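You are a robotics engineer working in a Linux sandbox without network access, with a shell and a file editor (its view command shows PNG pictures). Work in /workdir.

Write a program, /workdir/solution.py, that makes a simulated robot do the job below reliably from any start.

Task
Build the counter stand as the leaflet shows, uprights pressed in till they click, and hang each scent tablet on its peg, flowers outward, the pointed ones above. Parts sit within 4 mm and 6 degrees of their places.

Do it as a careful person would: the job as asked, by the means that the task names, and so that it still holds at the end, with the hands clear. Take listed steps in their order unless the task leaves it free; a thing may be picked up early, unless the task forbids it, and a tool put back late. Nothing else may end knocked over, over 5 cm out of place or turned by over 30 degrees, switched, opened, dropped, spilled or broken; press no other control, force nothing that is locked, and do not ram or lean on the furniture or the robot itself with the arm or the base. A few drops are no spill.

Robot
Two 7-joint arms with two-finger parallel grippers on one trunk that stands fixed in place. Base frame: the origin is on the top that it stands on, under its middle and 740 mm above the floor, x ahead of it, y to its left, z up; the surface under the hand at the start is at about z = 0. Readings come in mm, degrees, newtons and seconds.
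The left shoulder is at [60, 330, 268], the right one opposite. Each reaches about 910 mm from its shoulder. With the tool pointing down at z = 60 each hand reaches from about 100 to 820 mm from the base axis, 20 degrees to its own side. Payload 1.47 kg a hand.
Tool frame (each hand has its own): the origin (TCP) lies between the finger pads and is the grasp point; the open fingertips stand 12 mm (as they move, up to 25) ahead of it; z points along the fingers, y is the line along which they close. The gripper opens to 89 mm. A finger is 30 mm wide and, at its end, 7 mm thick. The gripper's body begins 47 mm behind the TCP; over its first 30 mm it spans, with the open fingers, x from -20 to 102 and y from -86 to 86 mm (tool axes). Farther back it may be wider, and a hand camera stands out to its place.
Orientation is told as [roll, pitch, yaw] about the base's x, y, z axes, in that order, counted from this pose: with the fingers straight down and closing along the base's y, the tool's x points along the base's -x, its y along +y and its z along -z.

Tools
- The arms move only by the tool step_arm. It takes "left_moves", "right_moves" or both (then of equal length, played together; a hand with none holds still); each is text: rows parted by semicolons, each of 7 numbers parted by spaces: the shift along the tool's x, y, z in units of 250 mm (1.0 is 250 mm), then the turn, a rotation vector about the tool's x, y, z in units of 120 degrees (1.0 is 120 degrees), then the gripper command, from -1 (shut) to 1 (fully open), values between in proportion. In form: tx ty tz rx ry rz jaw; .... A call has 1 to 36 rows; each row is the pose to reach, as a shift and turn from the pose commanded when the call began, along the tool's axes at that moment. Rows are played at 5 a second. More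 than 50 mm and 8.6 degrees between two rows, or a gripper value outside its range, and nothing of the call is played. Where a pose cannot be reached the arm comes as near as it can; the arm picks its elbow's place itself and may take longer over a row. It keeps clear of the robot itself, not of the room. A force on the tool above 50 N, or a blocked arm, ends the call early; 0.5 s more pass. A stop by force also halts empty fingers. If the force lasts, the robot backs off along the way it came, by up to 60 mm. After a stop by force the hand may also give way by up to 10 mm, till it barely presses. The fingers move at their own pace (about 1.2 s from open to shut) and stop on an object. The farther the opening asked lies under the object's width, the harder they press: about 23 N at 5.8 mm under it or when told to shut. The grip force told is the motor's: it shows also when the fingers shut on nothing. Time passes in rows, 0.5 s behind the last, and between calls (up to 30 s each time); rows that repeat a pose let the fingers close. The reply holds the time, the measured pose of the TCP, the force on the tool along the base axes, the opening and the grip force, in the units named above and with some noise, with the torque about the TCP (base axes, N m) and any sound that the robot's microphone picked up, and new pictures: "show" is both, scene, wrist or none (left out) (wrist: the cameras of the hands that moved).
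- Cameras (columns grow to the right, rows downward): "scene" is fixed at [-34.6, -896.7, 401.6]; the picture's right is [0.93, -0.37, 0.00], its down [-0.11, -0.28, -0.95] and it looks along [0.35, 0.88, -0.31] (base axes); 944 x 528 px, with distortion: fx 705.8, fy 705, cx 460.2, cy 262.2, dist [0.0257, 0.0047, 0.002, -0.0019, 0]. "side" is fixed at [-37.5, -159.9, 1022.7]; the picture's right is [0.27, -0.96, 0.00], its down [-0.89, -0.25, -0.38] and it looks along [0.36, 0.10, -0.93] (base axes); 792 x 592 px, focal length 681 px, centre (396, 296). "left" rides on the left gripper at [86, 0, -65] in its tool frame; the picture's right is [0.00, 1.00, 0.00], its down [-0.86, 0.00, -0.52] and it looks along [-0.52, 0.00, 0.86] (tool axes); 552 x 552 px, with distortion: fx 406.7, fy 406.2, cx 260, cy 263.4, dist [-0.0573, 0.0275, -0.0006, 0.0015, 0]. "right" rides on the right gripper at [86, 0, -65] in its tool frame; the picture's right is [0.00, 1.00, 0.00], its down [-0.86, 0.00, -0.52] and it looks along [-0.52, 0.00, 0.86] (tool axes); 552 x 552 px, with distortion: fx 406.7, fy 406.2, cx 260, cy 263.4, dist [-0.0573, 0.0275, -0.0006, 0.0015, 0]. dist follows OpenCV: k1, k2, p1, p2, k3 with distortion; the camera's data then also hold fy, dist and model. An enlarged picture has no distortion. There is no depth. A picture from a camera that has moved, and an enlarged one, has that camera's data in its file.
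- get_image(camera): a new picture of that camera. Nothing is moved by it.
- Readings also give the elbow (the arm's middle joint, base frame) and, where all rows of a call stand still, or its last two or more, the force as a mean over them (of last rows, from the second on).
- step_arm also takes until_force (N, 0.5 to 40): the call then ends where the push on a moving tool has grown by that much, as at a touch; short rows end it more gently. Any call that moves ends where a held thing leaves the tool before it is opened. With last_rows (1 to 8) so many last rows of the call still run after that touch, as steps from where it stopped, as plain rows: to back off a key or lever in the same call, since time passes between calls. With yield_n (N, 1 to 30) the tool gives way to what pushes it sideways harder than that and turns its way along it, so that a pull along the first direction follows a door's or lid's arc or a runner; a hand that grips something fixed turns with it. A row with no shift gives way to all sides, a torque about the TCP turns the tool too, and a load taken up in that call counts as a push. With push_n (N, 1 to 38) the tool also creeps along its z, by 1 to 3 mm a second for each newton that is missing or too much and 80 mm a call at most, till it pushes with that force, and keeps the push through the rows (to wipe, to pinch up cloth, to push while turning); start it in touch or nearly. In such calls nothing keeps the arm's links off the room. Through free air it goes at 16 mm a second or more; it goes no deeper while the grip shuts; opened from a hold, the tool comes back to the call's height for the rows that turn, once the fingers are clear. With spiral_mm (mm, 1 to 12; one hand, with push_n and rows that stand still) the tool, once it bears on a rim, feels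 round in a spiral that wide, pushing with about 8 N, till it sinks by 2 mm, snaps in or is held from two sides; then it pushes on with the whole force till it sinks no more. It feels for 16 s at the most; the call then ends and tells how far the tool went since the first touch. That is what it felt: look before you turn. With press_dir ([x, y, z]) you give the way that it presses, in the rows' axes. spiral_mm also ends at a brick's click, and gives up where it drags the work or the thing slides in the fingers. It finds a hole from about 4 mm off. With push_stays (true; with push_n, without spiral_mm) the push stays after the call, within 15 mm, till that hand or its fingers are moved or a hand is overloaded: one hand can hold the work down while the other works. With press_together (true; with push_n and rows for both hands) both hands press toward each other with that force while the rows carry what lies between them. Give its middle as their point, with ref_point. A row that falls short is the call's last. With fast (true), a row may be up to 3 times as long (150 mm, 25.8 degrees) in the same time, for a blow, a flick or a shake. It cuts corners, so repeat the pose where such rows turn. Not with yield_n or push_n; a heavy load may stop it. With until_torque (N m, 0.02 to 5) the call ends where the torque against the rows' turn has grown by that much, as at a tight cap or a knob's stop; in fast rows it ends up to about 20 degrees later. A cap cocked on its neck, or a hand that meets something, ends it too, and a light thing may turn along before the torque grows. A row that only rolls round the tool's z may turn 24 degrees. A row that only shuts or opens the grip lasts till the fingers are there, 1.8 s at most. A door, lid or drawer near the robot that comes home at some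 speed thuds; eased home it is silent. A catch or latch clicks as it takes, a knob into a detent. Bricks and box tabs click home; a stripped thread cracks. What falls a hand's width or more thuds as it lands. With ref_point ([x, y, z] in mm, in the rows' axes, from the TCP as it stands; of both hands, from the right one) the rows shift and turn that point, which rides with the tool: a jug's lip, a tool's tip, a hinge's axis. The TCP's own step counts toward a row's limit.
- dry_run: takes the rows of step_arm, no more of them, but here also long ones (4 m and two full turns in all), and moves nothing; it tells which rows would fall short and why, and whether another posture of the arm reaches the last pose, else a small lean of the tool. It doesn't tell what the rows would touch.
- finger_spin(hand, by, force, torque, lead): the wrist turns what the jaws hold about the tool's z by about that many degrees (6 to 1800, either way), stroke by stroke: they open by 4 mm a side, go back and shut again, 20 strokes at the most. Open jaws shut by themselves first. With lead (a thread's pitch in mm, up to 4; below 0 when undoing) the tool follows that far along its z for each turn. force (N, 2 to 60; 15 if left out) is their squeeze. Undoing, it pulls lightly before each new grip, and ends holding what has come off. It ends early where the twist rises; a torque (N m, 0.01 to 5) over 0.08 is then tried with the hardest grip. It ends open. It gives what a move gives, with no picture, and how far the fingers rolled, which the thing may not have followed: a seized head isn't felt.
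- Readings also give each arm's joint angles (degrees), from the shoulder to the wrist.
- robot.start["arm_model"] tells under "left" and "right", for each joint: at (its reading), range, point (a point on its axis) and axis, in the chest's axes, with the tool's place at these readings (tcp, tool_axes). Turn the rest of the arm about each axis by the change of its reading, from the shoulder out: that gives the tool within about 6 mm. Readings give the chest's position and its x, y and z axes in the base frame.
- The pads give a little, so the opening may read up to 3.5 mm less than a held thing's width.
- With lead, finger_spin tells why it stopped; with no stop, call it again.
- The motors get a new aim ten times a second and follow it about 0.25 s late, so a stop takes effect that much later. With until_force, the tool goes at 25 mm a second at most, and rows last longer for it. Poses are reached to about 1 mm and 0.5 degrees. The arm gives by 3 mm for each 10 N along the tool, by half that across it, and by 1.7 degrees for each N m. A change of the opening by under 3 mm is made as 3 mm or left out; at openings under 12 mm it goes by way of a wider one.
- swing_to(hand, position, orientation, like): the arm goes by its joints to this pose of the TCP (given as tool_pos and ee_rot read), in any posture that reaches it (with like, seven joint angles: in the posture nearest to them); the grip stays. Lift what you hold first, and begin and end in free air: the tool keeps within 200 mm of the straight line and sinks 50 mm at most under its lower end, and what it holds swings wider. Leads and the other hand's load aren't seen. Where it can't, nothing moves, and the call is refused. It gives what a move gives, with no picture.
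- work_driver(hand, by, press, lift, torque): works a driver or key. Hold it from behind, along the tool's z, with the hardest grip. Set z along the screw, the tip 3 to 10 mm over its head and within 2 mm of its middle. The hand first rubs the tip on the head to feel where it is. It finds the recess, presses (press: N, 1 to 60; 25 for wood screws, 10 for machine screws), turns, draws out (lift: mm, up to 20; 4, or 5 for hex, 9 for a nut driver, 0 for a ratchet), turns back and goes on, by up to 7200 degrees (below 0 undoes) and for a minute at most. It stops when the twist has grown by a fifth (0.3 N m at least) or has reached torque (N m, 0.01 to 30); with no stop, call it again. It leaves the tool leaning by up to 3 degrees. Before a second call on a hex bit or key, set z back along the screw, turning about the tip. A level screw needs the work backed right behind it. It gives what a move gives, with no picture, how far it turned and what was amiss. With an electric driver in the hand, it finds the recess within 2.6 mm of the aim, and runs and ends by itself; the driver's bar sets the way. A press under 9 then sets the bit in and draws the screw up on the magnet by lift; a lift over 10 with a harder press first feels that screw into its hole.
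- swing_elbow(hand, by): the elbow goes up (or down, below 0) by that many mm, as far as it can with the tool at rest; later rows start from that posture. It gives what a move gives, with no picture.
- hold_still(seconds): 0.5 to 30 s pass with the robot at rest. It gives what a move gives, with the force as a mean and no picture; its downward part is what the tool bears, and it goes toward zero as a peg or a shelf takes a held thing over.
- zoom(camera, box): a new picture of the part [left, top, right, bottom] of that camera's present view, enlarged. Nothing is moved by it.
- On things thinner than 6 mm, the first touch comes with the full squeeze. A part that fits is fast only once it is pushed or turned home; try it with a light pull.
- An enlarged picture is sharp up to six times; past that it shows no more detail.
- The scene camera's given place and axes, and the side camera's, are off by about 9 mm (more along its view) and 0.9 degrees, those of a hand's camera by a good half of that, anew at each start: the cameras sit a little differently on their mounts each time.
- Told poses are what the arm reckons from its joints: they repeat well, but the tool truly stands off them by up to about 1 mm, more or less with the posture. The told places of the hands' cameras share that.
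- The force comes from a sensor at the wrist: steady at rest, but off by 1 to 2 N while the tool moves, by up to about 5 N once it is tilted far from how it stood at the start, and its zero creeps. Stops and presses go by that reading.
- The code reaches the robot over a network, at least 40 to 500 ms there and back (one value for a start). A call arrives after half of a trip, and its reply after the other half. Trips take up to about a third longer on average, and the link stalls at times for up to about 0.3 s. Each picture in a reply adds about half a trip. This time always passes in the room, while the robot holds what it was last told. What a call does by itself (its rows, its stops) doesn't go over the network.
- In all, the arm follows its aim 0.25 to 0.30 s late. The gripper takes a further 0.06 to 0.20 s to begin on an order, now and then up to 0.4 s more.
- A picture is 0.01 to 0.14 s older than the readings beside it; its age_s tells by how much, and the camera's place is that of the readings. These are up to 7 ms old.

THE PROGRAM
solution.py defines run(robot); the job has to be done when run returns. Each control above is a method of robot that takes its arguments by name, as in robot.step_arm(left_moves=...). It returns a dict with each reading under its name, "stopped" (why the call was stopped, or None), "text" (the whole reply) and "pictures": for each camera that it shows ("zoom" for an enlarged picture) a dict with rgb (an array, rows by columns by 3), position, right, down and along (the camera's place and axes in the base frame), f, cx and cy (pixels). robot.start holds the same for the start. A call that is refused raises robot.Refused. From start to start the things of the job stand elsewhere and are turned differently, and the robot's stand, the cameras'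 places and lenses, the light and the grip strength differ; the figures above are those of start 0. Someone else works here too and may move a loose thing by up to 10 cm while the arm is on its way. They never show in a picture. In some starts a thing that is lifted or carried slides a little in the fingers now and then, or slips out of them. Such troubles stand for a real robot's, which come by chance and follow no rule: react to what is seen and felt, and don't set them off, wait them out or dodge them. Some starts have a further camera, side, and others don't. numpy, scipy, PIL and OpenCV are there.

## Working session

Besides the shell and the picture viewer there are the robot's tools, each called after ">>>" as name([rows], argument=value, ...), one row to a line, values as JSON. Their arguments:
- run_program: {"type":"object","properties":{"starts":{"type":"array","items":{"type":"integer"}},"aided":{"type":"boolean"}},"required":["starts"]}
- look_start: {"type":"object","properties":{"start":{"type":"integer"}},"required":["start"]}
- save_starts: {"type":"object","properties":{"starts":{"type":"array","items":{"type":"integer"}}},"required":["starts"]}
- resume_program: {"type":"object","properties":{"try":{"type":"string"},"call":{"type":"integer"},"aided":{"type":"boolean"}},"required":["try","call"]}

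Start 0 reads:
time_s: 0.0
left_tool_pos: [437.3, 151.7, 269.6]
left_ee_rot: [0.0, 0.0, 0.0]
left_contact_force: [0.0, 0.0, 0.0]
left_moment: [0.0, 0.0, 0.0]
left_grip_width: 88.7
left_finger_force: 0.0
left_joint angles: [39.7, -11.8, -13.3, 122.2, -2.9, 69.3, -152.3]
left_elbow: [60.0, 345.0, 565.1]
right_tool_pos: [340.2, -193.4, 353.2]
right_ee_rot: [0.0, 0.0, 0.0]
right_contact_force: [0.0, 0.0, 0.0]
right_moment: [0.0, 0.0, 0.0]
right_grip_width: 88.7
right_finger_force: 0.1
right_joint angles: [62.8, -36.7, -25.2, 125.1, -14.7, 88.9, -137.6]
right_elbow: [17.2, -461.9, 530.9]
chest position: [-0.1, 0.0, 267.9]
chest axes: [[1.0, -0.0002, 0.0], [0.0002, 1.0, 0.0], [0.0, 0.0, 1.0]]
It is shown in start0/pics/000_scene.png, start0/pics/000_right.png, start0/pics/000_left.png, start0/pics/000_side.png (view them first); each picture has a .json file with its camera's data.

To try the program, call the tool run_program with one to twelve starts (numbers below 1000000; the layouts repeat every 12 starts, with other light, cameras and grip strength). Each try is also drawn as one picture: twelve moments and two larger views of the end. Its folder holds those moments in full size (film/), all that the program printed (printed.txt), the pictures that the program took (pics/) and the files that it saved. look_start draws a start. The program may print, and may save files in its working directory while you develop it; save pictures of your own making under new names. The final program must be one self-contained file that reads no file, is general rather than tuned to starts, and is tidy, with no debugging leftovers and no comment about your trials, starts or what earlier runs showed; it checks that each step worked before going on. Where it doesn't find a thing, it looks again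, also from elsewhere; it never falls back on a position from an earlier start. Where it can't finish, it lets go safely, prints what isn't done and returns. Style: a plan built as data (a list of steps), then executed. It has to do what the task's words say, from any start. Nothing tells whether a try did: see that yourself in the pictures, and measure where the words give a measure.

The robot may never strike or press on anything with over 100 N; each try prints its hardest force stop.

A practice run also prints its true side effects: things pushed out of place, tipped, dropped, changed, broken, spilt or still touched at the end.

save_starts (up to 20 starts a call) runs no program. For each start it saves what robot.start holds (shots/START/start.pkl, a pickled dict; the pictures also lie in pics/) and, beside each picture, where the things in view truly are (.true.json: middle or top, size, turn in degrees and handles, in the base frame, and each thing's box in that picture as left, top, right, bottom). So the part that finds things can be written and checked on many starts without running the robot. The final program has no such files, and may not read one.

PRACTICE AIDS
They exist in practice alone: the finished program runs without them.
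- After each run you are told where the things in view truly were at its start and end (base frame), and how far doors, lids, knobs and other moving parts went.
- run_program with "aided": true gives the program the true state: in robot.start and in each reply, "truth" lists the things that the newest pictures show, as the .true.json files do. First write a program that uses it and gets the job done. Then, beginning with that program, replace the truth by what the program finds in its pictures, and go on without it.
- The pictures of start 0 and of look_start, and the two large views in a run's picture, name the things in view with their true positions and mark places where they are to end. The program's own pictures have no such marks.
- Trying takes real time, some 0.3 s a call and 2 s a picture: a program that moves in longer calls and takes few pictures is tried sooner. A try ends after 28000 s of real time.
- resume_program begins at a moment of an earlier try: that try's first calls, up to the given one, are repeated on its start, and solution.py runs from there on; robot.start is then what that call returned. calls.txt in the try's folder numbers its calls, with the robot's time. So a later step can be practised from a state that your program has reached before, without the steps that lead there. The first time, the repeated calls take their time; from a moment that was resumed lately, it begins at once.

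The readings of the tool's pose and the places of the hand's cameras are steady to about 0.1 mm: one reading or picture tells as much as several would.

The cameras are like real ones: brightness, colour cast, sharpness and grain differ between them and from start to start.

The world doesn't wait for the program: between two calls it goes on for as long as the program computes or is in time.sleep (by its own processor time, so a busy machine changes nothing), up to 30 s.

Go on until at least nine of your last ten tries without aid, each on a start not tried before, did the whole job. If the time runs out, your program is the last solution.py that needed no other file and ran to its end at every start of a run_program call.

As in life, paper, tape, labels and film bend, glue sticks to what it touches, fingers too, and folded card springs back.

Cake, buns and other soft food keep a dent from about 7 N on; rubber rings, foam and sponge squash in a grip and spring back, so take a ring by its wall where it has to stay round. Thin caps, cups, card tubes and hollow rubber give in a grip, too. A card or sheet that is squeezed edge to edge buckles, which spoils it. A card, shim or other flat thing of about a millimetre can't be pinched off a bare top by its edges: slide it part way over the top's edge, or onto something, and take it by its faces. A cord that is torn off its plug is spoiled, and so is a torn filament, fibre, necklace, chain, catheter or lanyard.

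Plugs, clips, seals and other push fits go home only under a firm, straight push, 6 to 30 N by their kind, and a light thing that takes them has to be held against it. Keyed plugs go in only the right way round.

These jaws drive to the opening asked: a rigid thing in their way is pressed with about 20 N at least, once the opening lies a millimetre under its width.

```bash
cd /workdir; ls -laR . | head -50; for f in start0/pics/*.json; do echo $f; cat $f; echo; done; nproc; free -g; python3 -c "import cv2, scipy, numpy, sys; print(cv2.__version__, scipy.__version__, numpy.__version__, sys.version)"
```

```text
.:
total 16
drwxr-xr-x  4 agent agent 4096 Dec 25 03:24 .
drwxr-xr-x 22 root  root  4096 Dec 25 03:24 ..
drwxr-xr-x  2 agent agent 4096 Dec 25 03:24 pics
drwxr-xr-x  3 agent agent 4096 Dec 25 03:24 start0

./pics:
total 8
drwxr-xr-x 2 agent agent 4096 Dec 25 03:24 .
drwxr-xr-x 4 agent agent 4096 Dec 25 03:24 ..

./start0:
total 12
drwxr-xr-x 3 agent agent 4096 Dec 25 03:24 .
drwxr-xr-x 4 agent agent 4096 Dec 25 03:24 ..
drwxr-xr-x 2 agent agent 4096 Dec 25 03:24 pics

./start0/pics:
total 2136
drwxr-xr-x 2 agent agent   4096 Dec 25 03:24 .
drwxr-xr-x 3 agent agent   4096 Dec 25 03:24 ..
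-rw-r--r-- 1 agent agent    272 Jan  1  1970 000_left.json
-rw-r--r-- 1 agent agent 415106 Jan  1  1970 000_left.png
-rw-r--r-- 1 agent agent    274 Jan  1  1970 000_right.json
-rw-r--r-- 1 agent agent 379338 Jan  1  1970 000_right.png
-rw-r--r-- 1 agent agent    272 Jan  1  1970 000_scene.json
-rw-r--r-- 1 agent agent 646394 Jan  1  1970 000_scene.png
-rw-r--r-- 1 agent agent    197 Jan  1  1970 000_side.json
-rw-r--r-- 1 agent agent 713888 Jan  1  1970 000_side.png
start0/pics/000_left.json
{"position": [350.5, 152.7, 334.3], "right": [0.0015, 1.0, -0.001], "down": [0.8557, -0.0008, 0.5175], "along": [0.5175, -0.0017, -0.8557], "f": 406.7, "cx": 260.0, "cy": 263.4, "fy": 406.2, "dist": [-0.0573, 0.0275, -0.0006, 0.0015, 0], "model": "radial", "age_s": 0.037}
start0/pics/000_right.json
{"position": [253.1, -194.1, 417.7], "right": [0.0017, 1.0, -0.0003], "down": [0.8559, -0.0013, 0.5172], "along": [0.5172, -0.0012, -0.8559], "f": 406.7, "cx": 260.0, "cy": 263.4, "fy": 406.2, "dist": [-0.0573, 0.0275, -0.0006, 0.0015, 0], "model": "radial", "age_s": 0.025}
start0/pics/000_scene.json
{"position": [-34.6, -896.7, 401.6], "right": [0.9284, -0.3715, 0.0], "down": [-0.114, -0.2849, -0.9518], "along": [0.3536, 0.8837, -0.3068], "f": 705.8, "cx": 460.2, "cy": 262.2, "fy": 705.0, "dist": [0.0257, 0.0047, 0.002, -0.0019, 0], "model": "radial", "age_s": 0.042}
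start0/pics/000_side.json
{"position": [-37.5, -159.9, 1022.7], "right": [0.2726, -0.9621, 0.0], "down": [-0.8915, -0.2526, -0.3762], "along": [0.3619, 0.1025, -0.9265], "f": 681.1, "cx": 396.0, "cy": 296.0, "age_s": 0.022}
2
               total        used        free      shared  buff/cache   available
Mem:               3           0           3           0           0           3
Swap:              0           0           0
4.12.0 1.16.1 2.3.5 3.13.15 (main, Aug  5 2026, 12:25:43) [GCC 15.3.0]
```

View /workdir/start0/pics/000_scene.png

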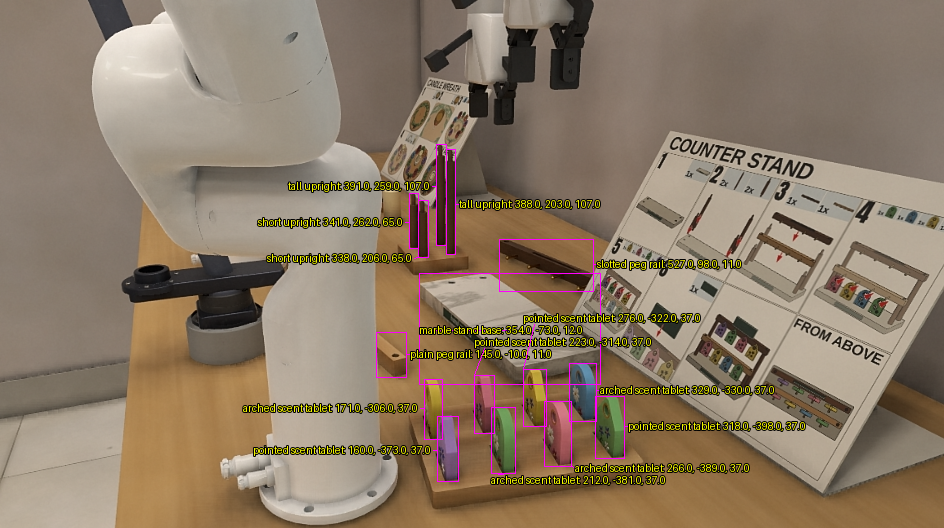

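View /workdir/start0/pics/000_side.png

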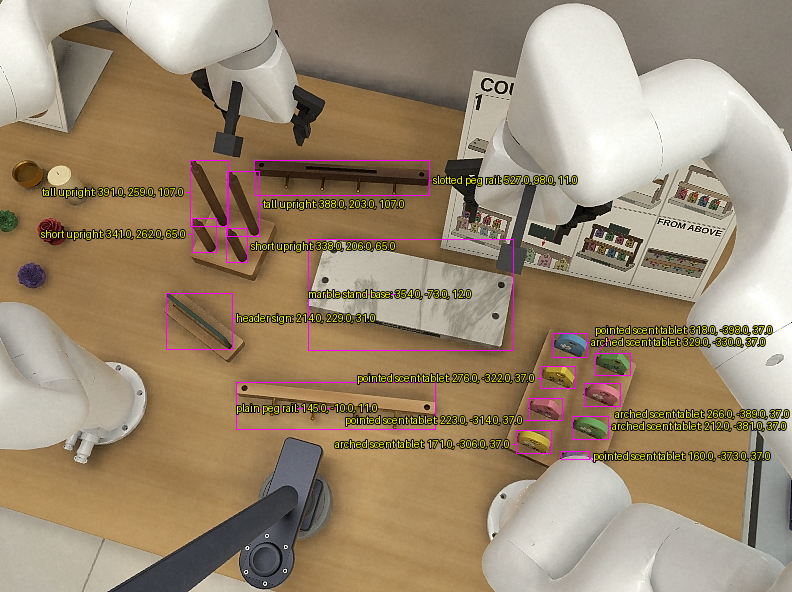

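View /workdir/start0/pics/000_left.png

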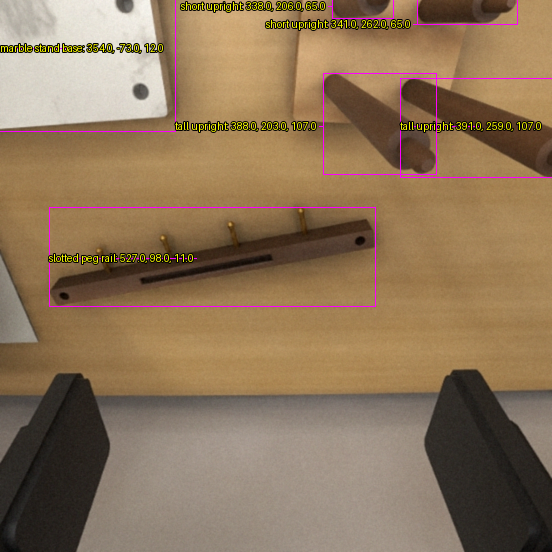

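View /workdir/start0/pics/000_right.png

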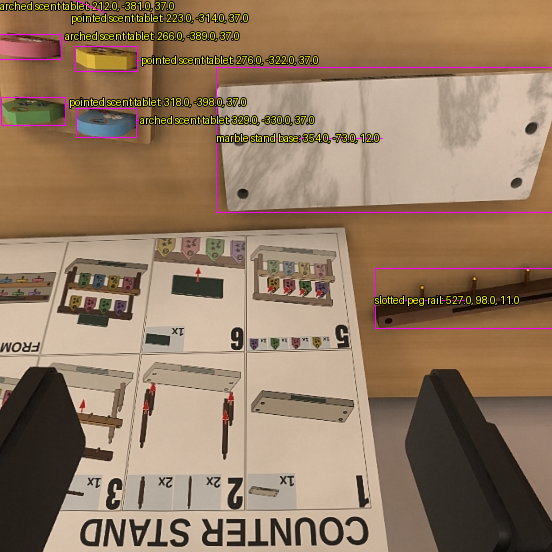

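>>> save_starts(starts=[0,1,2,3,4,5,6,7,8,9,10,11])

```text
shots/0: start.pkl, pics/000_scene.true.json, pics/000_right.true.json, pics/000_left.true.json, pics/000_side.true.json
shots/1: start.pkl, pics/000_scene.true.json, pics/000_right.true.json, pics/000_left.true.json, pics/000_side.true.json
shots/2: start.pkl, pics/000_scene.true.json, pics/000_right.true.json, pics/000_left.true.json, pics/000_side.true.json
shots/3: start.pkl, pics/000_scene.true.json, pics/000_right.true.json, pics/000_left.true.json, pics/000_side.true.json
shots/4: start.pkl, pics/000_scene.true.json, pics/000_right.true.json, pics/000_left.true.json, pics/000_side.true.json
shots/5: start.pkl, pics/000_scene.true.json, pics/000_right.true.json, pics/000_left.true.json, pics/000_side.true.json
shots/6: start.pkl, pics/000_scene.true.json, pics/000_right.true.json, pics/000_left.true.json, pics/000_side.true.json
shots/7: start.pkl, pics/000_scene.true.json, pics/000_right.true.json, pics/000_left.true.json, pics/000_side.true.json
shots/8: start.pkl, pics/000_scene.true.json, pics/000_right.true.json, pics/000_left.true.json, pics/000_side.true.json
shots/9: start.pkl, pics/000_scene.true.json, pics/000_right.true.json, pics/000_left.true.json, pics/000_side.true.json
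shots/10: start.pkl, pics/000_scene.true.json, pics/000_right.true.json, pics/000_left.true.json, pics/000_side.true.json
shots/11: start.pkl, pics/000_scene.true.json, pics/000_right.true.json, pics/000_left.true.json, pics/000_side.true.json
```

```bash
cd /workdir; ls -R shots/0; cat shots/0/pics/000_side.true.json; echo; python3 -c "
import pickle
s=pickle.load(open('shots/0/start.pkl','rb'))
for k,v in s.items():
    if k=='pictures':
        for c,p in v.items(): print(c,{a:(b if a!='rgb' else b.shape) for a,b in p.items()})
    else: print(k,repr(v))
"
```

```text
shots/0:
pics
start.pkl

shots/0/pics:
000_left.json
000_left.png
000_left.true.json
000_right.json
000_right.png
000_right.true.json
000_scene.json
000_scene.png
000_scene.true.json
000_side.json
000_side.png
000_side.true.json
{"time_s": 0.0, "things": [{"name": "marble stand base", "centre": [354.0, -73.0, 12.0], "size": [310.0, 120.0, 24.0], "yaw": -87.0, "tilt": 0, "foot_top_z": [0.0, 24.0], "box": [308, 239, 513, 350]}, {"name": "plain peg rail", "centre": [145.0, -10.0, 11.0], "size": [300.0, 44.0, 22.0], "yaw": -81.0, "tilt": 0, "foot_top_z": [0.0, 22.0], "box": [236, 382, 435, 429]}, {"name": "arched scent tablet", "centre": [266.0, -389.0, 37.0], "size": [42.0, 10.0, 62.0], "yaw": -99.0, "tilt": 0, "foot_top_z": [6.0, 68.0], "box": [584, 383, 620, 406]}, {"name": "arched scent tablet", "centre": [171.0, -306.0, 37.0], "size": [42.0, 10.0, 62.0], "yaw": -99.0, "tilt": 0, "foot_top_z": [6.0, 68.0], "box": [516, 430, 551, 453]}, {"name": "arched scent tablet", "centre": [329.0, -330.0, 37.0], "size": [42.0, 10.0, 62.0], "yaw": -99.0, "tilt": 0, "foot_top_z": [6.0, 68.0], "box": [553, 333, 587, 357]}, {"name": "arched scent tablet", "centre": [212.0, -381.0, 37.0], "size": [42.0, 10.0, 62.0], "yaw":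 -99.0, "tilt": 0, "foot_top_z": [6.0, 68.0], "box": [572, 416, 608, 439]}, {"name": "slotted peg rail", "centre": [527.0, 98.0, 11.0], "size": [300.0, 44.0, 22.0], "yaw": -78.0, "tilt": 0, "foot_top_z": [0.0, 22.0], "box": [254, 160, 429, 195]}, {"name": "pointed scent tablet", "centre": [160.0, -373.0, 37.0], "size": [42.0, 10.0, 62.0], "yaw": -99.0, "tilt": 0, "foot_top_z": [6.0, 68.0], "box": [561, 451, 589, 459]}, {"name": "pointed scent tablet", "centre": [318.0, -398.0, 37.0], "size": [42.0, 10.0, 62.0], "yaw": -99.0, "tilt": 0, "foot_top_z": [6.0, 68.0], "box": [595, 353, 630, 375]}, {"name": "pointed scent tablet", "centre": [223.0, -314.0, 37.0], "size": [42.0, 10.0, 62.0], "yaw": -99.0, "tilt": 0, "foot_top_z": [6.0, 68.0], "box": [529, 398, 562, 420]}, {"name": "pointed scent tablet", "centre": [276.0, -322.0, 37.0], "size": [42.0, 10.0, 62.0], "yaw": -99.0, "tilt": 0, "foot_top_z": [6.0, 68.0], "box": [541, 366, 575, 388]}, {"name": "header sign", "centre": [214.0, 229.0, 31.0], "size": [120.0, 6.0, 50.0], "yaw": -112.0, "tilt": 0, "foot_top_z": [6.0, 56.0], "box": [166, 293, 232, 349]}, {"name": "short upright", "centre": [341.0, 262.0, 65.0], "size": [16.0, 16.0, 114.0], "yaw": -93.0, "tilt": 0, "foot_top_z": [8.0, 122.0], "box": [192, 218, 216, 252]}, {"name": "short upright", "centre": [338.0, 206.0, 65.0], "size": [16.0, 16.0, 114.0], "yaw": -93.0, "tilt": 0, "foot_top_z": [8.0, 122.0], "box": [226, 228, 247, 262]}, {"name": "tall upright", "centre": [391.0, 259.0, 107.0], "size": [16.0, 16.0, 198.0], "yaw": -93.0, "tilt": 0, "foot_top_z": [8.0, 206.0], "box": [190, 160, 228, 226]}, {"name": "tall upright", "centre": [388.0, 203.0, 107.0], "size": [16.0, 16.0, 198.0], "yaw": -93.0, "tilt": 0, "foot_top_z": [8.0, 206.0], "box": [227, 171, 259, 236]}]}
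stopped None
text 'time_s: 0.0\nleft_tool_pos: [437.3, 151.7, 269.6]\nleft_ee_rot: [0.0, 0.0, 0.0]\nleft_contact_force: [0.0, 0.0, 0.0]\nleft_moment: [0.0, 0.0, 0.0]\nleft_grip_width: 88.7\nleft_finger_force: 0.0\nleft_joint angles: [39.7, -11.8, -13.3, 122.2, -2.9, 69.3, -152.3]\nleft_elbow: [60.0, 345.0, 565.1]\nright_tool_pos: [340.2, -193.4, 353.2]\nright_ee_rot: [0.0, 0.0, 0.0]\nright_contact_force: [0.0, 0.0, 0.0]\nright_moment: [0.0, 0.0, 0.0]\nright_grip_width: 88.7\nright_finger_force: 0.1\nright_joint angles: [62.8, -36.7, -25.2, 125.1, -14.7, 88.9, -137.6]\nright_elbow: [17.2, -461.9, 530.9]\nchest position: [-0.1, 0.0, 267.9]\nchest axes: [[1.0, -0.0002, 0.0], [0.0002, 1.0, 0.0], [0.0, 0.0, 1.0]]'
time_s 0.0
left_tool_pos [437.3, 151.7, 269.6]
left_ee_rot [0.0, 0.0, 0.0]
left_contact_force [0.0, 0.0, 0.0]
left_moment [0.0, 0.0, 0.0]
left_grip_width 88.7
left_finger_force 0.0
left_joint angles [39.7, -11.8, -13.3, 122.2, -2.9, 69.3, -152.3]
left_elbow [60.0, 345.0, 565.1]
right_tool_pos [340.2, -193.4, 353.2]
right_ee_rot [0.0, 0.0, 0.0]
right_contact_force [0.0, 0.0, 0.0]
right_moment [0.0, 0.0, 0.0]
right_grip_width 88.7
right_finger_force 0.1
right_joint angles [62.8, -36.7, -25.2, 125.1, -14.7, 88.9, -137.6]
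right_elbow [17.2, -461.9, 530.9]
chest position [-0.1, 0.0, 267.9]
chest axes [[1.0, -0.0002, 0.0], [0.0002, 1.0, 0.0], [0.0, 0.0, 1.0]]
scene {'position': array([ -34.6, -896.7,  401.6]), 'right': array([ 0.9284, -0.3715,  0.    ]), 'down': array([-0.114 , -0.2849, -0.9518]), 'along': array([ 0.3536,  0.8837, -0.3068]), 'f': 705.8, 'cx': 460.2, 'cy': 262.2, 'fy': 705.0, 'dist': array([ 0.0257,  0.0047,  0.002 , -0.0019,  0.    ]), 'model': 'radial', 'age_s': 0.042, 'rgb': (528, 944, 3)}
right {'position': array([ 253.1, -194.1,  417.7]), 'right': array([ 1.7e-03,  1.0e+00, -3.0e-04]), 'down': array([ 0.8559, -0.0013,  0.5172]), 'along': array([ 0.5172, -0.0012, -0.8559]), 'f': 406.7, 'cx': 260.0, 'cy': 263.4, 'fy': 406.2, 'dist': array([-0.0573,  0.0275, -0.0006,  0.0015,  0.    ]), 'model': 'radial', 'age_s': 0.025, 'rgb': (552, 552, 3)}
left {'position': array([350.5, 152.7, 334.3]), 'right': array([ 0.0015,  1.    , -0.001 ]), 'down': array([ 8.557e-01, -8.000e-04,  5.175e-01]), 'along': array([ 0.5175, -0.0017, -0.8557]), 'f': 406.7, 'cx': 260.0, 'cy': 263.4, 'fy': 406.2, 'dist': array([-0.0573,  0.0275, -0.0006,  0.0015,  0.    ]), 'model': 'radial', 'age_s': 0.037, 'rgb': (552, 552, 3)}
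side {'position': array([ -37.5, -159.9, 1022.7]), 'right': array([ 0.2726, -0.9621,  0.    ]), 'down': array([-0.8915, -0.2526, -0.3762]), 'along': array([ 0.3619,  0.1025, -0.9265]), 'f': 681.1, 'cx': 396.0, 'cy': 296.0, 'age_s': 0.022, 'rgb': (592, 792, 3)}
arm_model {'left': {'at': [39.72, -11.75, -13.28, 122.2, -2.88, 69.26, -152.29], 'range': [[-175.0, 175.0], [-116.0, 118.0], [-175.0, 175.0], [-3.0, 181.0], [-175.0, 175.0], [-95.0, 178.0], [-175.0, 175.0]], 'point': [[60.0, 330.0, 0.0], [60.0, 330.0, 0.0], [14.1, 368.1, 286.9], [60.3, 345.5, 297.3], [369.9, 187.1, 248.5], [369.9, 187.1, 248.5], [437.2, 151.7, 151.5]], 'axis': [[0.0, 0.0, -1.0], [0.6391, 0.7692, 0.0], [0.1567, -0.1302, -0.979], [0.449, 0.8923, -0.0468], [-0.8279, 0.4352, 0.3539], [0.4654, 0.8851, 0.0002], [-0.0003, -0.0001, 1.0]], 'slides': [False, False, False, False, False, False, False], 'tcp': [437.2, 151.7, 1.7], 'tool_axes': [[-1.0, 0.0003, -0.0003], [0.0003, 1.0, 0.0001], [0.0003, 0.0001, -1.0]]}, 'right': {'at': [62.8, -36.75, -25.2, 125.1, -14.72, 88.95, -137.56], 'range': [[-175.0, 175.0], [-116.0, 118.0], [-175.0, 175.0], [-3.0, 181.0], [-175.0, 175.0], [-95.0, 178.0], [-175.0, 175.0]], 'point': [[60.0, -330.0, 0.0], [60.0, -330.0, 0.0], [-20.1, -485.9, 234.8], [17.2, -462.3, 263.2], [284.3, -245.0, 332.0], [284.3, -245.0, 332.0], [340.4, -193.6, 235.1]], 'axis': [[0.0, 0.0, 1.0], [-0.8894, 0.4571, 0.0], [-0.2735, -0.5321, 0.8013], [-0.6489, 0.717, 0.2547], [0.7382, 0.6744, -0.0179], [-0.6745, 0.7383, 0.0006], [-0.0001, 0.0008, -1.0]], 'slides': [False, False, False, False, False, False, False], 'tcp': [340.4, -193.5, 85.3], 'tool_axes': [[-1.0, 0.0004, 0.0001], [0.0004, 1.0, 0.0008], [-0.0001, 0.0008, -1.0]]}}
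```

```bash
cd /workdir; mkdir -p tmp; python3 -c "
import cv2,numpy as np
for name,cam,sc in (('side','side',0.65),('scene','scene',0.55)):
    ims=[cv2.resize(cv2.imread(f'shots/{i}/pics/000_{cam}.png'),None,fx=1,fy=1) for i in range(12)]
    print([im.shape for im in ims])
    for k in range(3):
        sub=ims[4*k:4*k+4]
        H=max(i.shape[0] for i in sub);W=max(i.shape[1] for i in sub)
        sub=[cv2.copyMakeBorder(i,0,H-i.shape[0],0,W-i.shape[1],cv2.BORDER_CONSTANT) for i in sub]
        cv2.imwrite(f'tmp/{name}{k}.png',np.vstack([np.hstack(sub[:2]),np.hstack(sub[2:])]))
"
```

```text
[(592, 792, 3), (592, 792, 3), (592, 792, 3), (592, 792, 3), (592, 792, 3), (592, 792, 3), (592, 792, 3), (592, 792, 3), (592, 792, 3), (592, 792, 3), (592, 792, 3), (592, 792, 3)]
[(528, 944, 3), (528, 944, 3), (528, 944, 3), (528, 944, 3), (528, 944, 3), (528, 944, 3), (528, 944, 3), (528, 944, 3), (528, 944, 3), (528, 944, 3), (528, 944, 3), (528, 944, 3)]
```

View /workdir/tmp/side0.png

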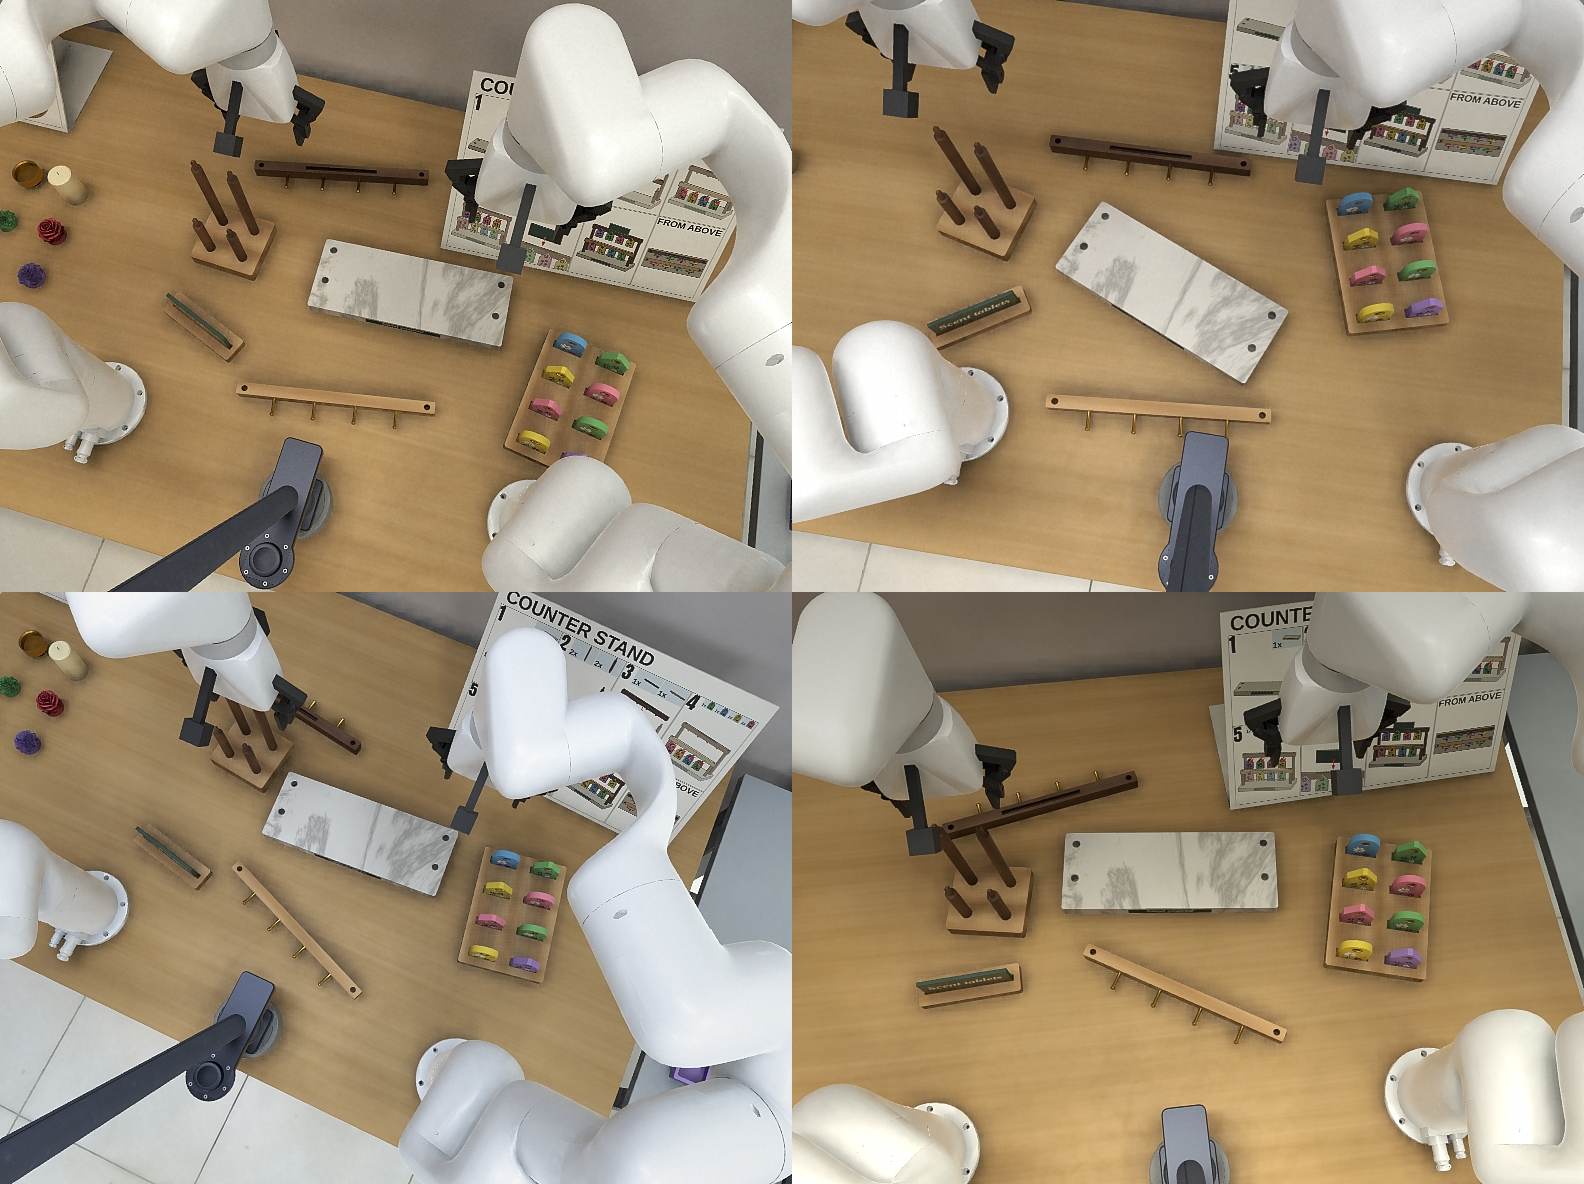

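View /workdir/tmp/scene0.png

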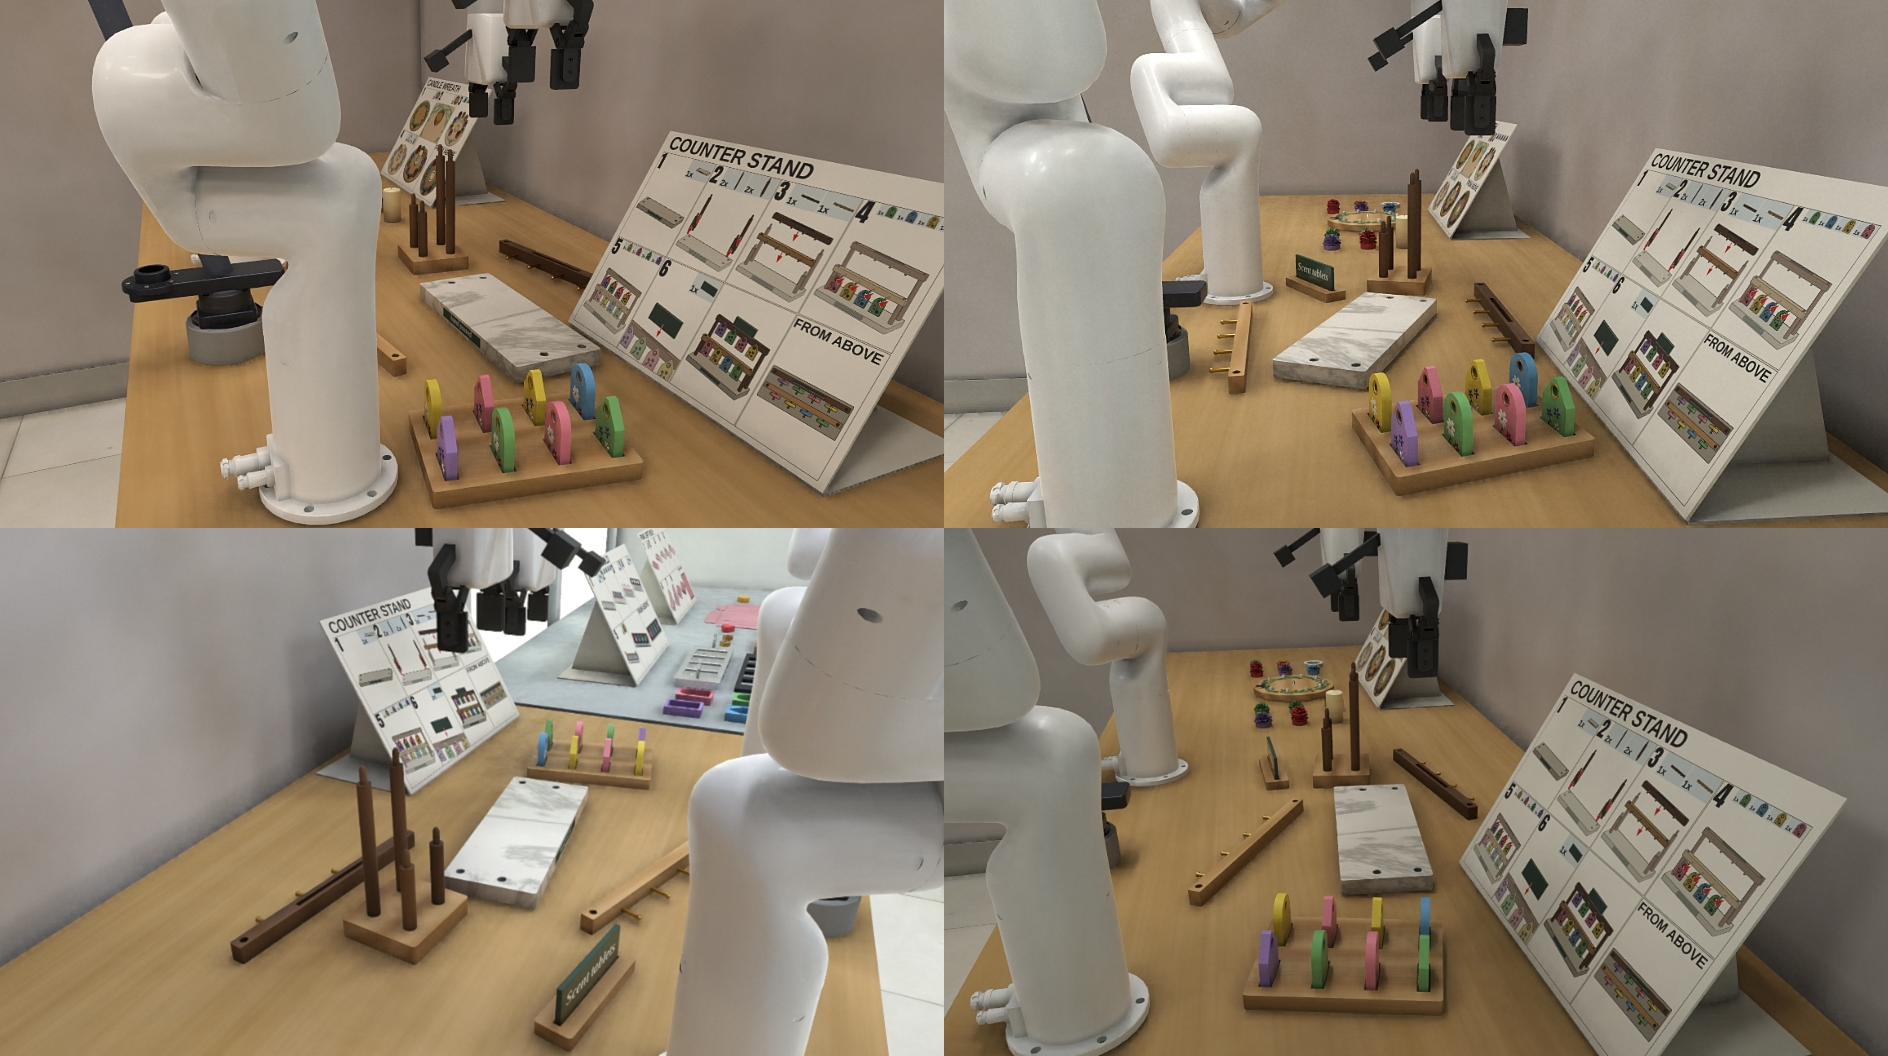

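View /workdir/tmp/side1.png

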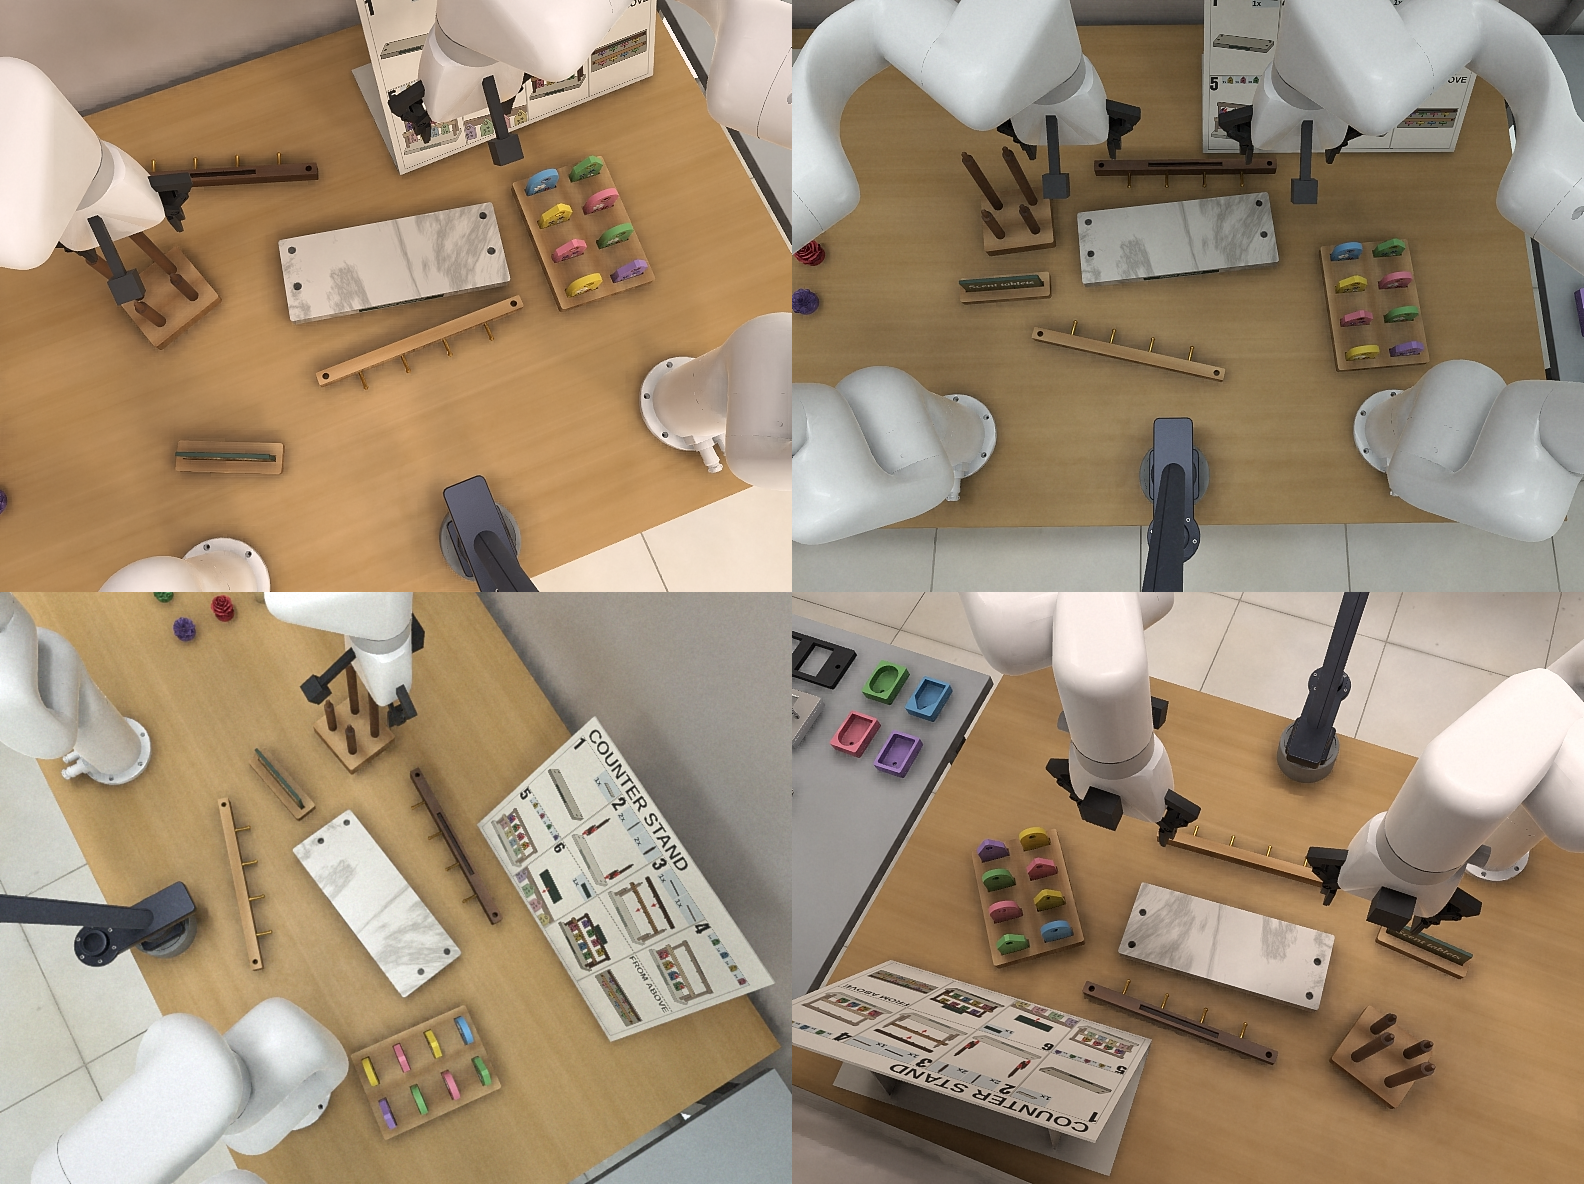

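View /workdir/tmp/side2.png

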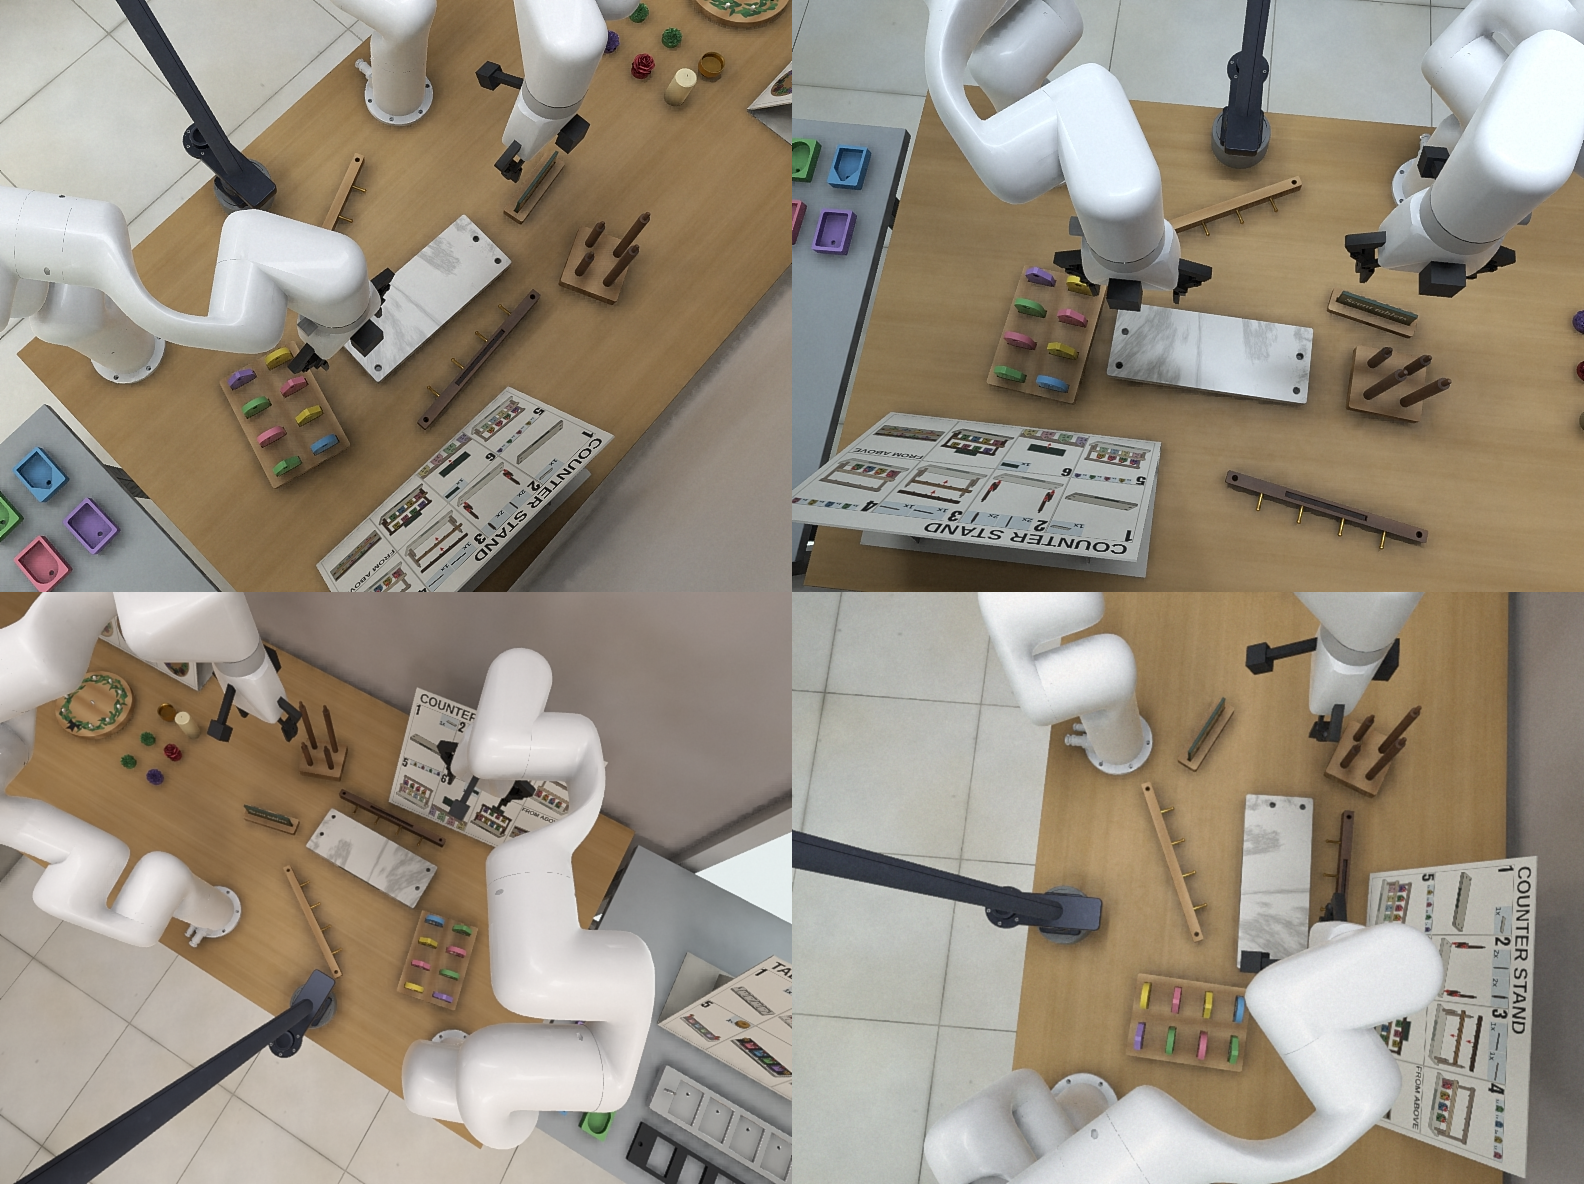

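```bash
cd /workdir; python3 -c "
import json,glob,pickle
for i in range(12):
    s=pickle.load(open(f'shots/{i}/start.pkl','rb'))
    th={}
    for f in glob.glob(f'shots/{i}/pics/*.true.json'):
        for t in json.load(open(f))['things']:
            th[(t['name'],tuple(t['centre']))]=t
    print('--',i,'L',s['left_tool_pos'],s['left_ee_rot'],'R',s['right_tool_pos'],s['right_ee_rot'],'scene',s['pictures']['scene']['position'],'side',s['pictures']['side']['position'], s['arm_model']['left']['point'][0],s['chest position'])
    tabs=[]
    out=[]
    for k in sorted(th):
        t=th[k]
        if 'tablet' in k[0]: tabs.append(t); continue
        out.append('%s %s %s'%(k[0].split()[0],[int(c) for c in t['centre'][:2]],int(t['yaw'])))
    import numpy as np
    print('  ','; '.join(out),'; tabs',len(tabs),np.mean([t['centre'] for t in tabs],0).round(),tabs[0]['yaw'])
"
```

```text
-- 0 L [437.3, 151.7, 269.6] [0.0, 0.0, 0.0] R [340.2, -193.4, 353.2] [0.0, 0.0, 0.0] scene [ -34.6 -896.7  401.6] side [ -37.5 -159.9 1022.7] [60.0, 330.0, 0.0] [-0.1, 0.0, 267.9]
   header [214, 229] -112; marble [354, -73] -87; plain [145, -10] -81; short [338, 206] -93; short [341, 262] -93; slotted [527, 98] -78; tall [388, 203] -93; tall [391, 259] -93 ; tabs 8 [ 244. -352.   37.] -99.0
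-- 1 L [398.1, 337.8, 302.9] [-0.1, -0.1, 0.3] R [387.7, -56.7, 304.0] [0.0, 0.1, -0.1] scene [ 241.6 -829.5  329.9] side [ -34.3    5.5 1025.7] [60.0, 330.0, 0.0] [-0.2, -0.0, 268.2]
   header [194, 337] -58; marble [271, 79] -113; plain [93, 68] -85; short [313, 339] -104; short [326, 393] -104; slotted [462, 143] -89; tall [361, 327] -104; tall [375, 381] -104 ; tabs 8 [ 362. -214.   37.] -75.0
-- 2 L [373.0, 118.3, 327.3] [0.0, 0.0, 0.0] R [422.8, -189.2, 272.2] [0.0, 0.0, -0.1] scene [ 72.2 791.4 498.7] side [  68.4 -215.5 1065.1] [60.0, 330.0, 0.0] [-0.0, -0.1, 268.0]
   header [194, 248] -103; marble [360, -24] -86; plain [157, 8] -112; short [388, 186] -97; short [395, 242] -97; slotted [540, 192] 80; tall [438, 180] -97; tall [445, 236] -97 ; tabs 8 [ 340. -311.   37.] -80.0
-- 3 L [407.9, 219.3, 306.8] [0.0, -0.1, 0.0] R [423.0, -188.1, 313.4] [-0.1, -0.1, 0.0] scene [ 242.  -937.3  484.5] side [ -14.3    5.3 1044.2] [60.0, 330.0, 0.0] [-0.0, -0.0, 268.1]
   header [276, 276] -87; marble [414, -17] -96; plain [222, -10] -120; short [369, 222] -100; short [378, 277] -100; slotted [559, 169] 102; tall [418, 214] -100; tall [428, 269] -100 ; tabs 8 [ 328. -312.   37.] -105.0
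-- 4 L [443.8, 246.3, 266.9] [0.1, 0.0, 0.1] R [441.5, -138.7, 274.2] [0.0, 0.0, 0.0] scene [ 216.3 -875.1  527.1] side [  79.3   72.3 1029. ] [60.0, 330.0, 0.0] [0.1, 0.0, 268.0]
   header [212, 267] -113; marble [387, -31] -100; plain [255, -26] -90; short [419, 299] -70; short [439, 247] -70; slotted [617, 161] 72; tall [466, 317] -70; tall [486, 264] -70 ; tabs 8 [ 333. -299.   37.] -93.0
-- 5 L [374.3, 113.4, 319.1] [0.0, 0.0, 0.0] R [364.0, -143.8, 322.0] [0.0, 0.1, 0.0] scene [ 128.7 -900.   529.8] side [ -33.3  -22.3 1081.1] [60.0, 330.0, 0.0] [-0.0, -0.1, 268.1]
   header [290, 265] -86; marble [367, -5] -84; plain [193, 68] 77; short [374, 276] -82; short [382, 220] -82; slotted [482, -20] -90; tall [424, 282] -82; tall [431, 227] -82 ; tabs 8 [ 257. -310.   37.] -85.0
-- 6 L [456.2, 75.0, 268.6] [0.0, 0.0, -0.1] R [134.8, -723.3, 320.2] [0.0, 0.0, -0.1] scene [  -17.5 -1162.5   334.1] side [ 231.9 -340.1 1125.9] [60.0, 330.0, 0.0] [0.1, -0.0, 268.0]
   header [285, 128] -79; marble [324, -136] -83; plain [155, 3] 74; short [411, 171] -81; short [420, 116] -81; slotted [477, -115] -92; tall [460, 179] -81; tall [469, 124] -81 ; tabs 8 [ 258. -413.   37.] -97.0
-- 7 L [369.2, 130.5, 333.9] [0.0, 0.0, -0.1] R [357.4, -160.1, 317.5] [0.0, 0.0, 0.0] scene [ 205.1 -896.2  515.7] side [ 672.7   33.1 1019.2] [60.0, 330.0, 0.0] [0.1, -0.1, 268.0]
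   header [269, 267] -96; marble [371, -18] -86; plain [208, -36] -87; short [419, 226] -108; short [436, 279] -108; slotted [493, -46] -90; tall [466, 211] -108; tall [484, 264] -108 ; tabs 8 [ 402. -340.   37.] -53.0
-- 8 L [379.7, 265.1, 320.7] [0.0, 0.0, 0.0] R [378.1, -102.1, 325.0] [0.0, 0.0, 0.0] scene [ -19.6 1177.   612.5] side [ 604.2 -242.6 1348.1] [60.0, 330.0, 0.0] [-0.1, -0.1, 267.9]
   header [364, 360] -82; marble [360, 74] -94; plain [167, 55] 112; short [504, 341] -68; short [525, 289] -68; slotted [489, 63] -88; tall [550, 360] -68; tall [571, 308] -68 ; tabs 8 [ 332. -226.   37.] -107.0
-- 9 L [343.0, 190.0, 342.9] [0.2, 0.0, 0.0] R [374.3, -115.3, 296.0] [0.0, 0.0, 0.0] scene [ -40.5 -829.5  418.9] side [ 615.9  -34.9 1045.2] [60.0, 330.0, 0.0] [-0.1, 0.1, 268.1]
   header [290, 236] -104; marble [383, -17] -93; plain [150, -20] 117; short [377, 234] -96; short [382, 290] -96; slotted [608, 169] 79; tall [426, 229] -96; tall [432, 285] -96 ; tabs 8 [ 376. -276.   37.] -97.0
-- 10 L [404.8, 288.8, 368.8] [0.0, 0.0, 0.0] R [483.7, -95.7, 357.4] [0.0, 0.0, 0.0] scene [ 151.5 -805.5  391.7] side [  99.2 -159.2 1053.4] [60.0, 330.0, 0.0] [-0.0, -0.1, 267.9]
   header [327, 349] -77; marble [369, 73] -90; plain [173, 107] 58; short [506, 344] -70; short [525, 292] -70; slotted [475, 85] -87; tall [553, 361] -70; tall [572, 309] -70 ; tabs 8 [ 235. -192.   37.] -78.0
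-- 11 L [368.0, 280.8, 347.3] [0.0, 0.0, 0.0] R [386.1, -62.3, 328.0] [0.0, 0.0, 0.0] scene [-86.6  12.3 781.9] side [ 224.5  -68.3 1069.9] [60.0, 330.0, 0.0] [0.1, 0.0, 268.0]
   header [221, 354] -117; marble [363, 89] -89; plain [189, 117] 113; short [474, 311] -112; short [495, 363] -112; slotted [470, 78] -92; tall [520, 293] -112; tall [541, 345] -112 ; tabs 8 [ 230. -166.   37.] -94.0
```

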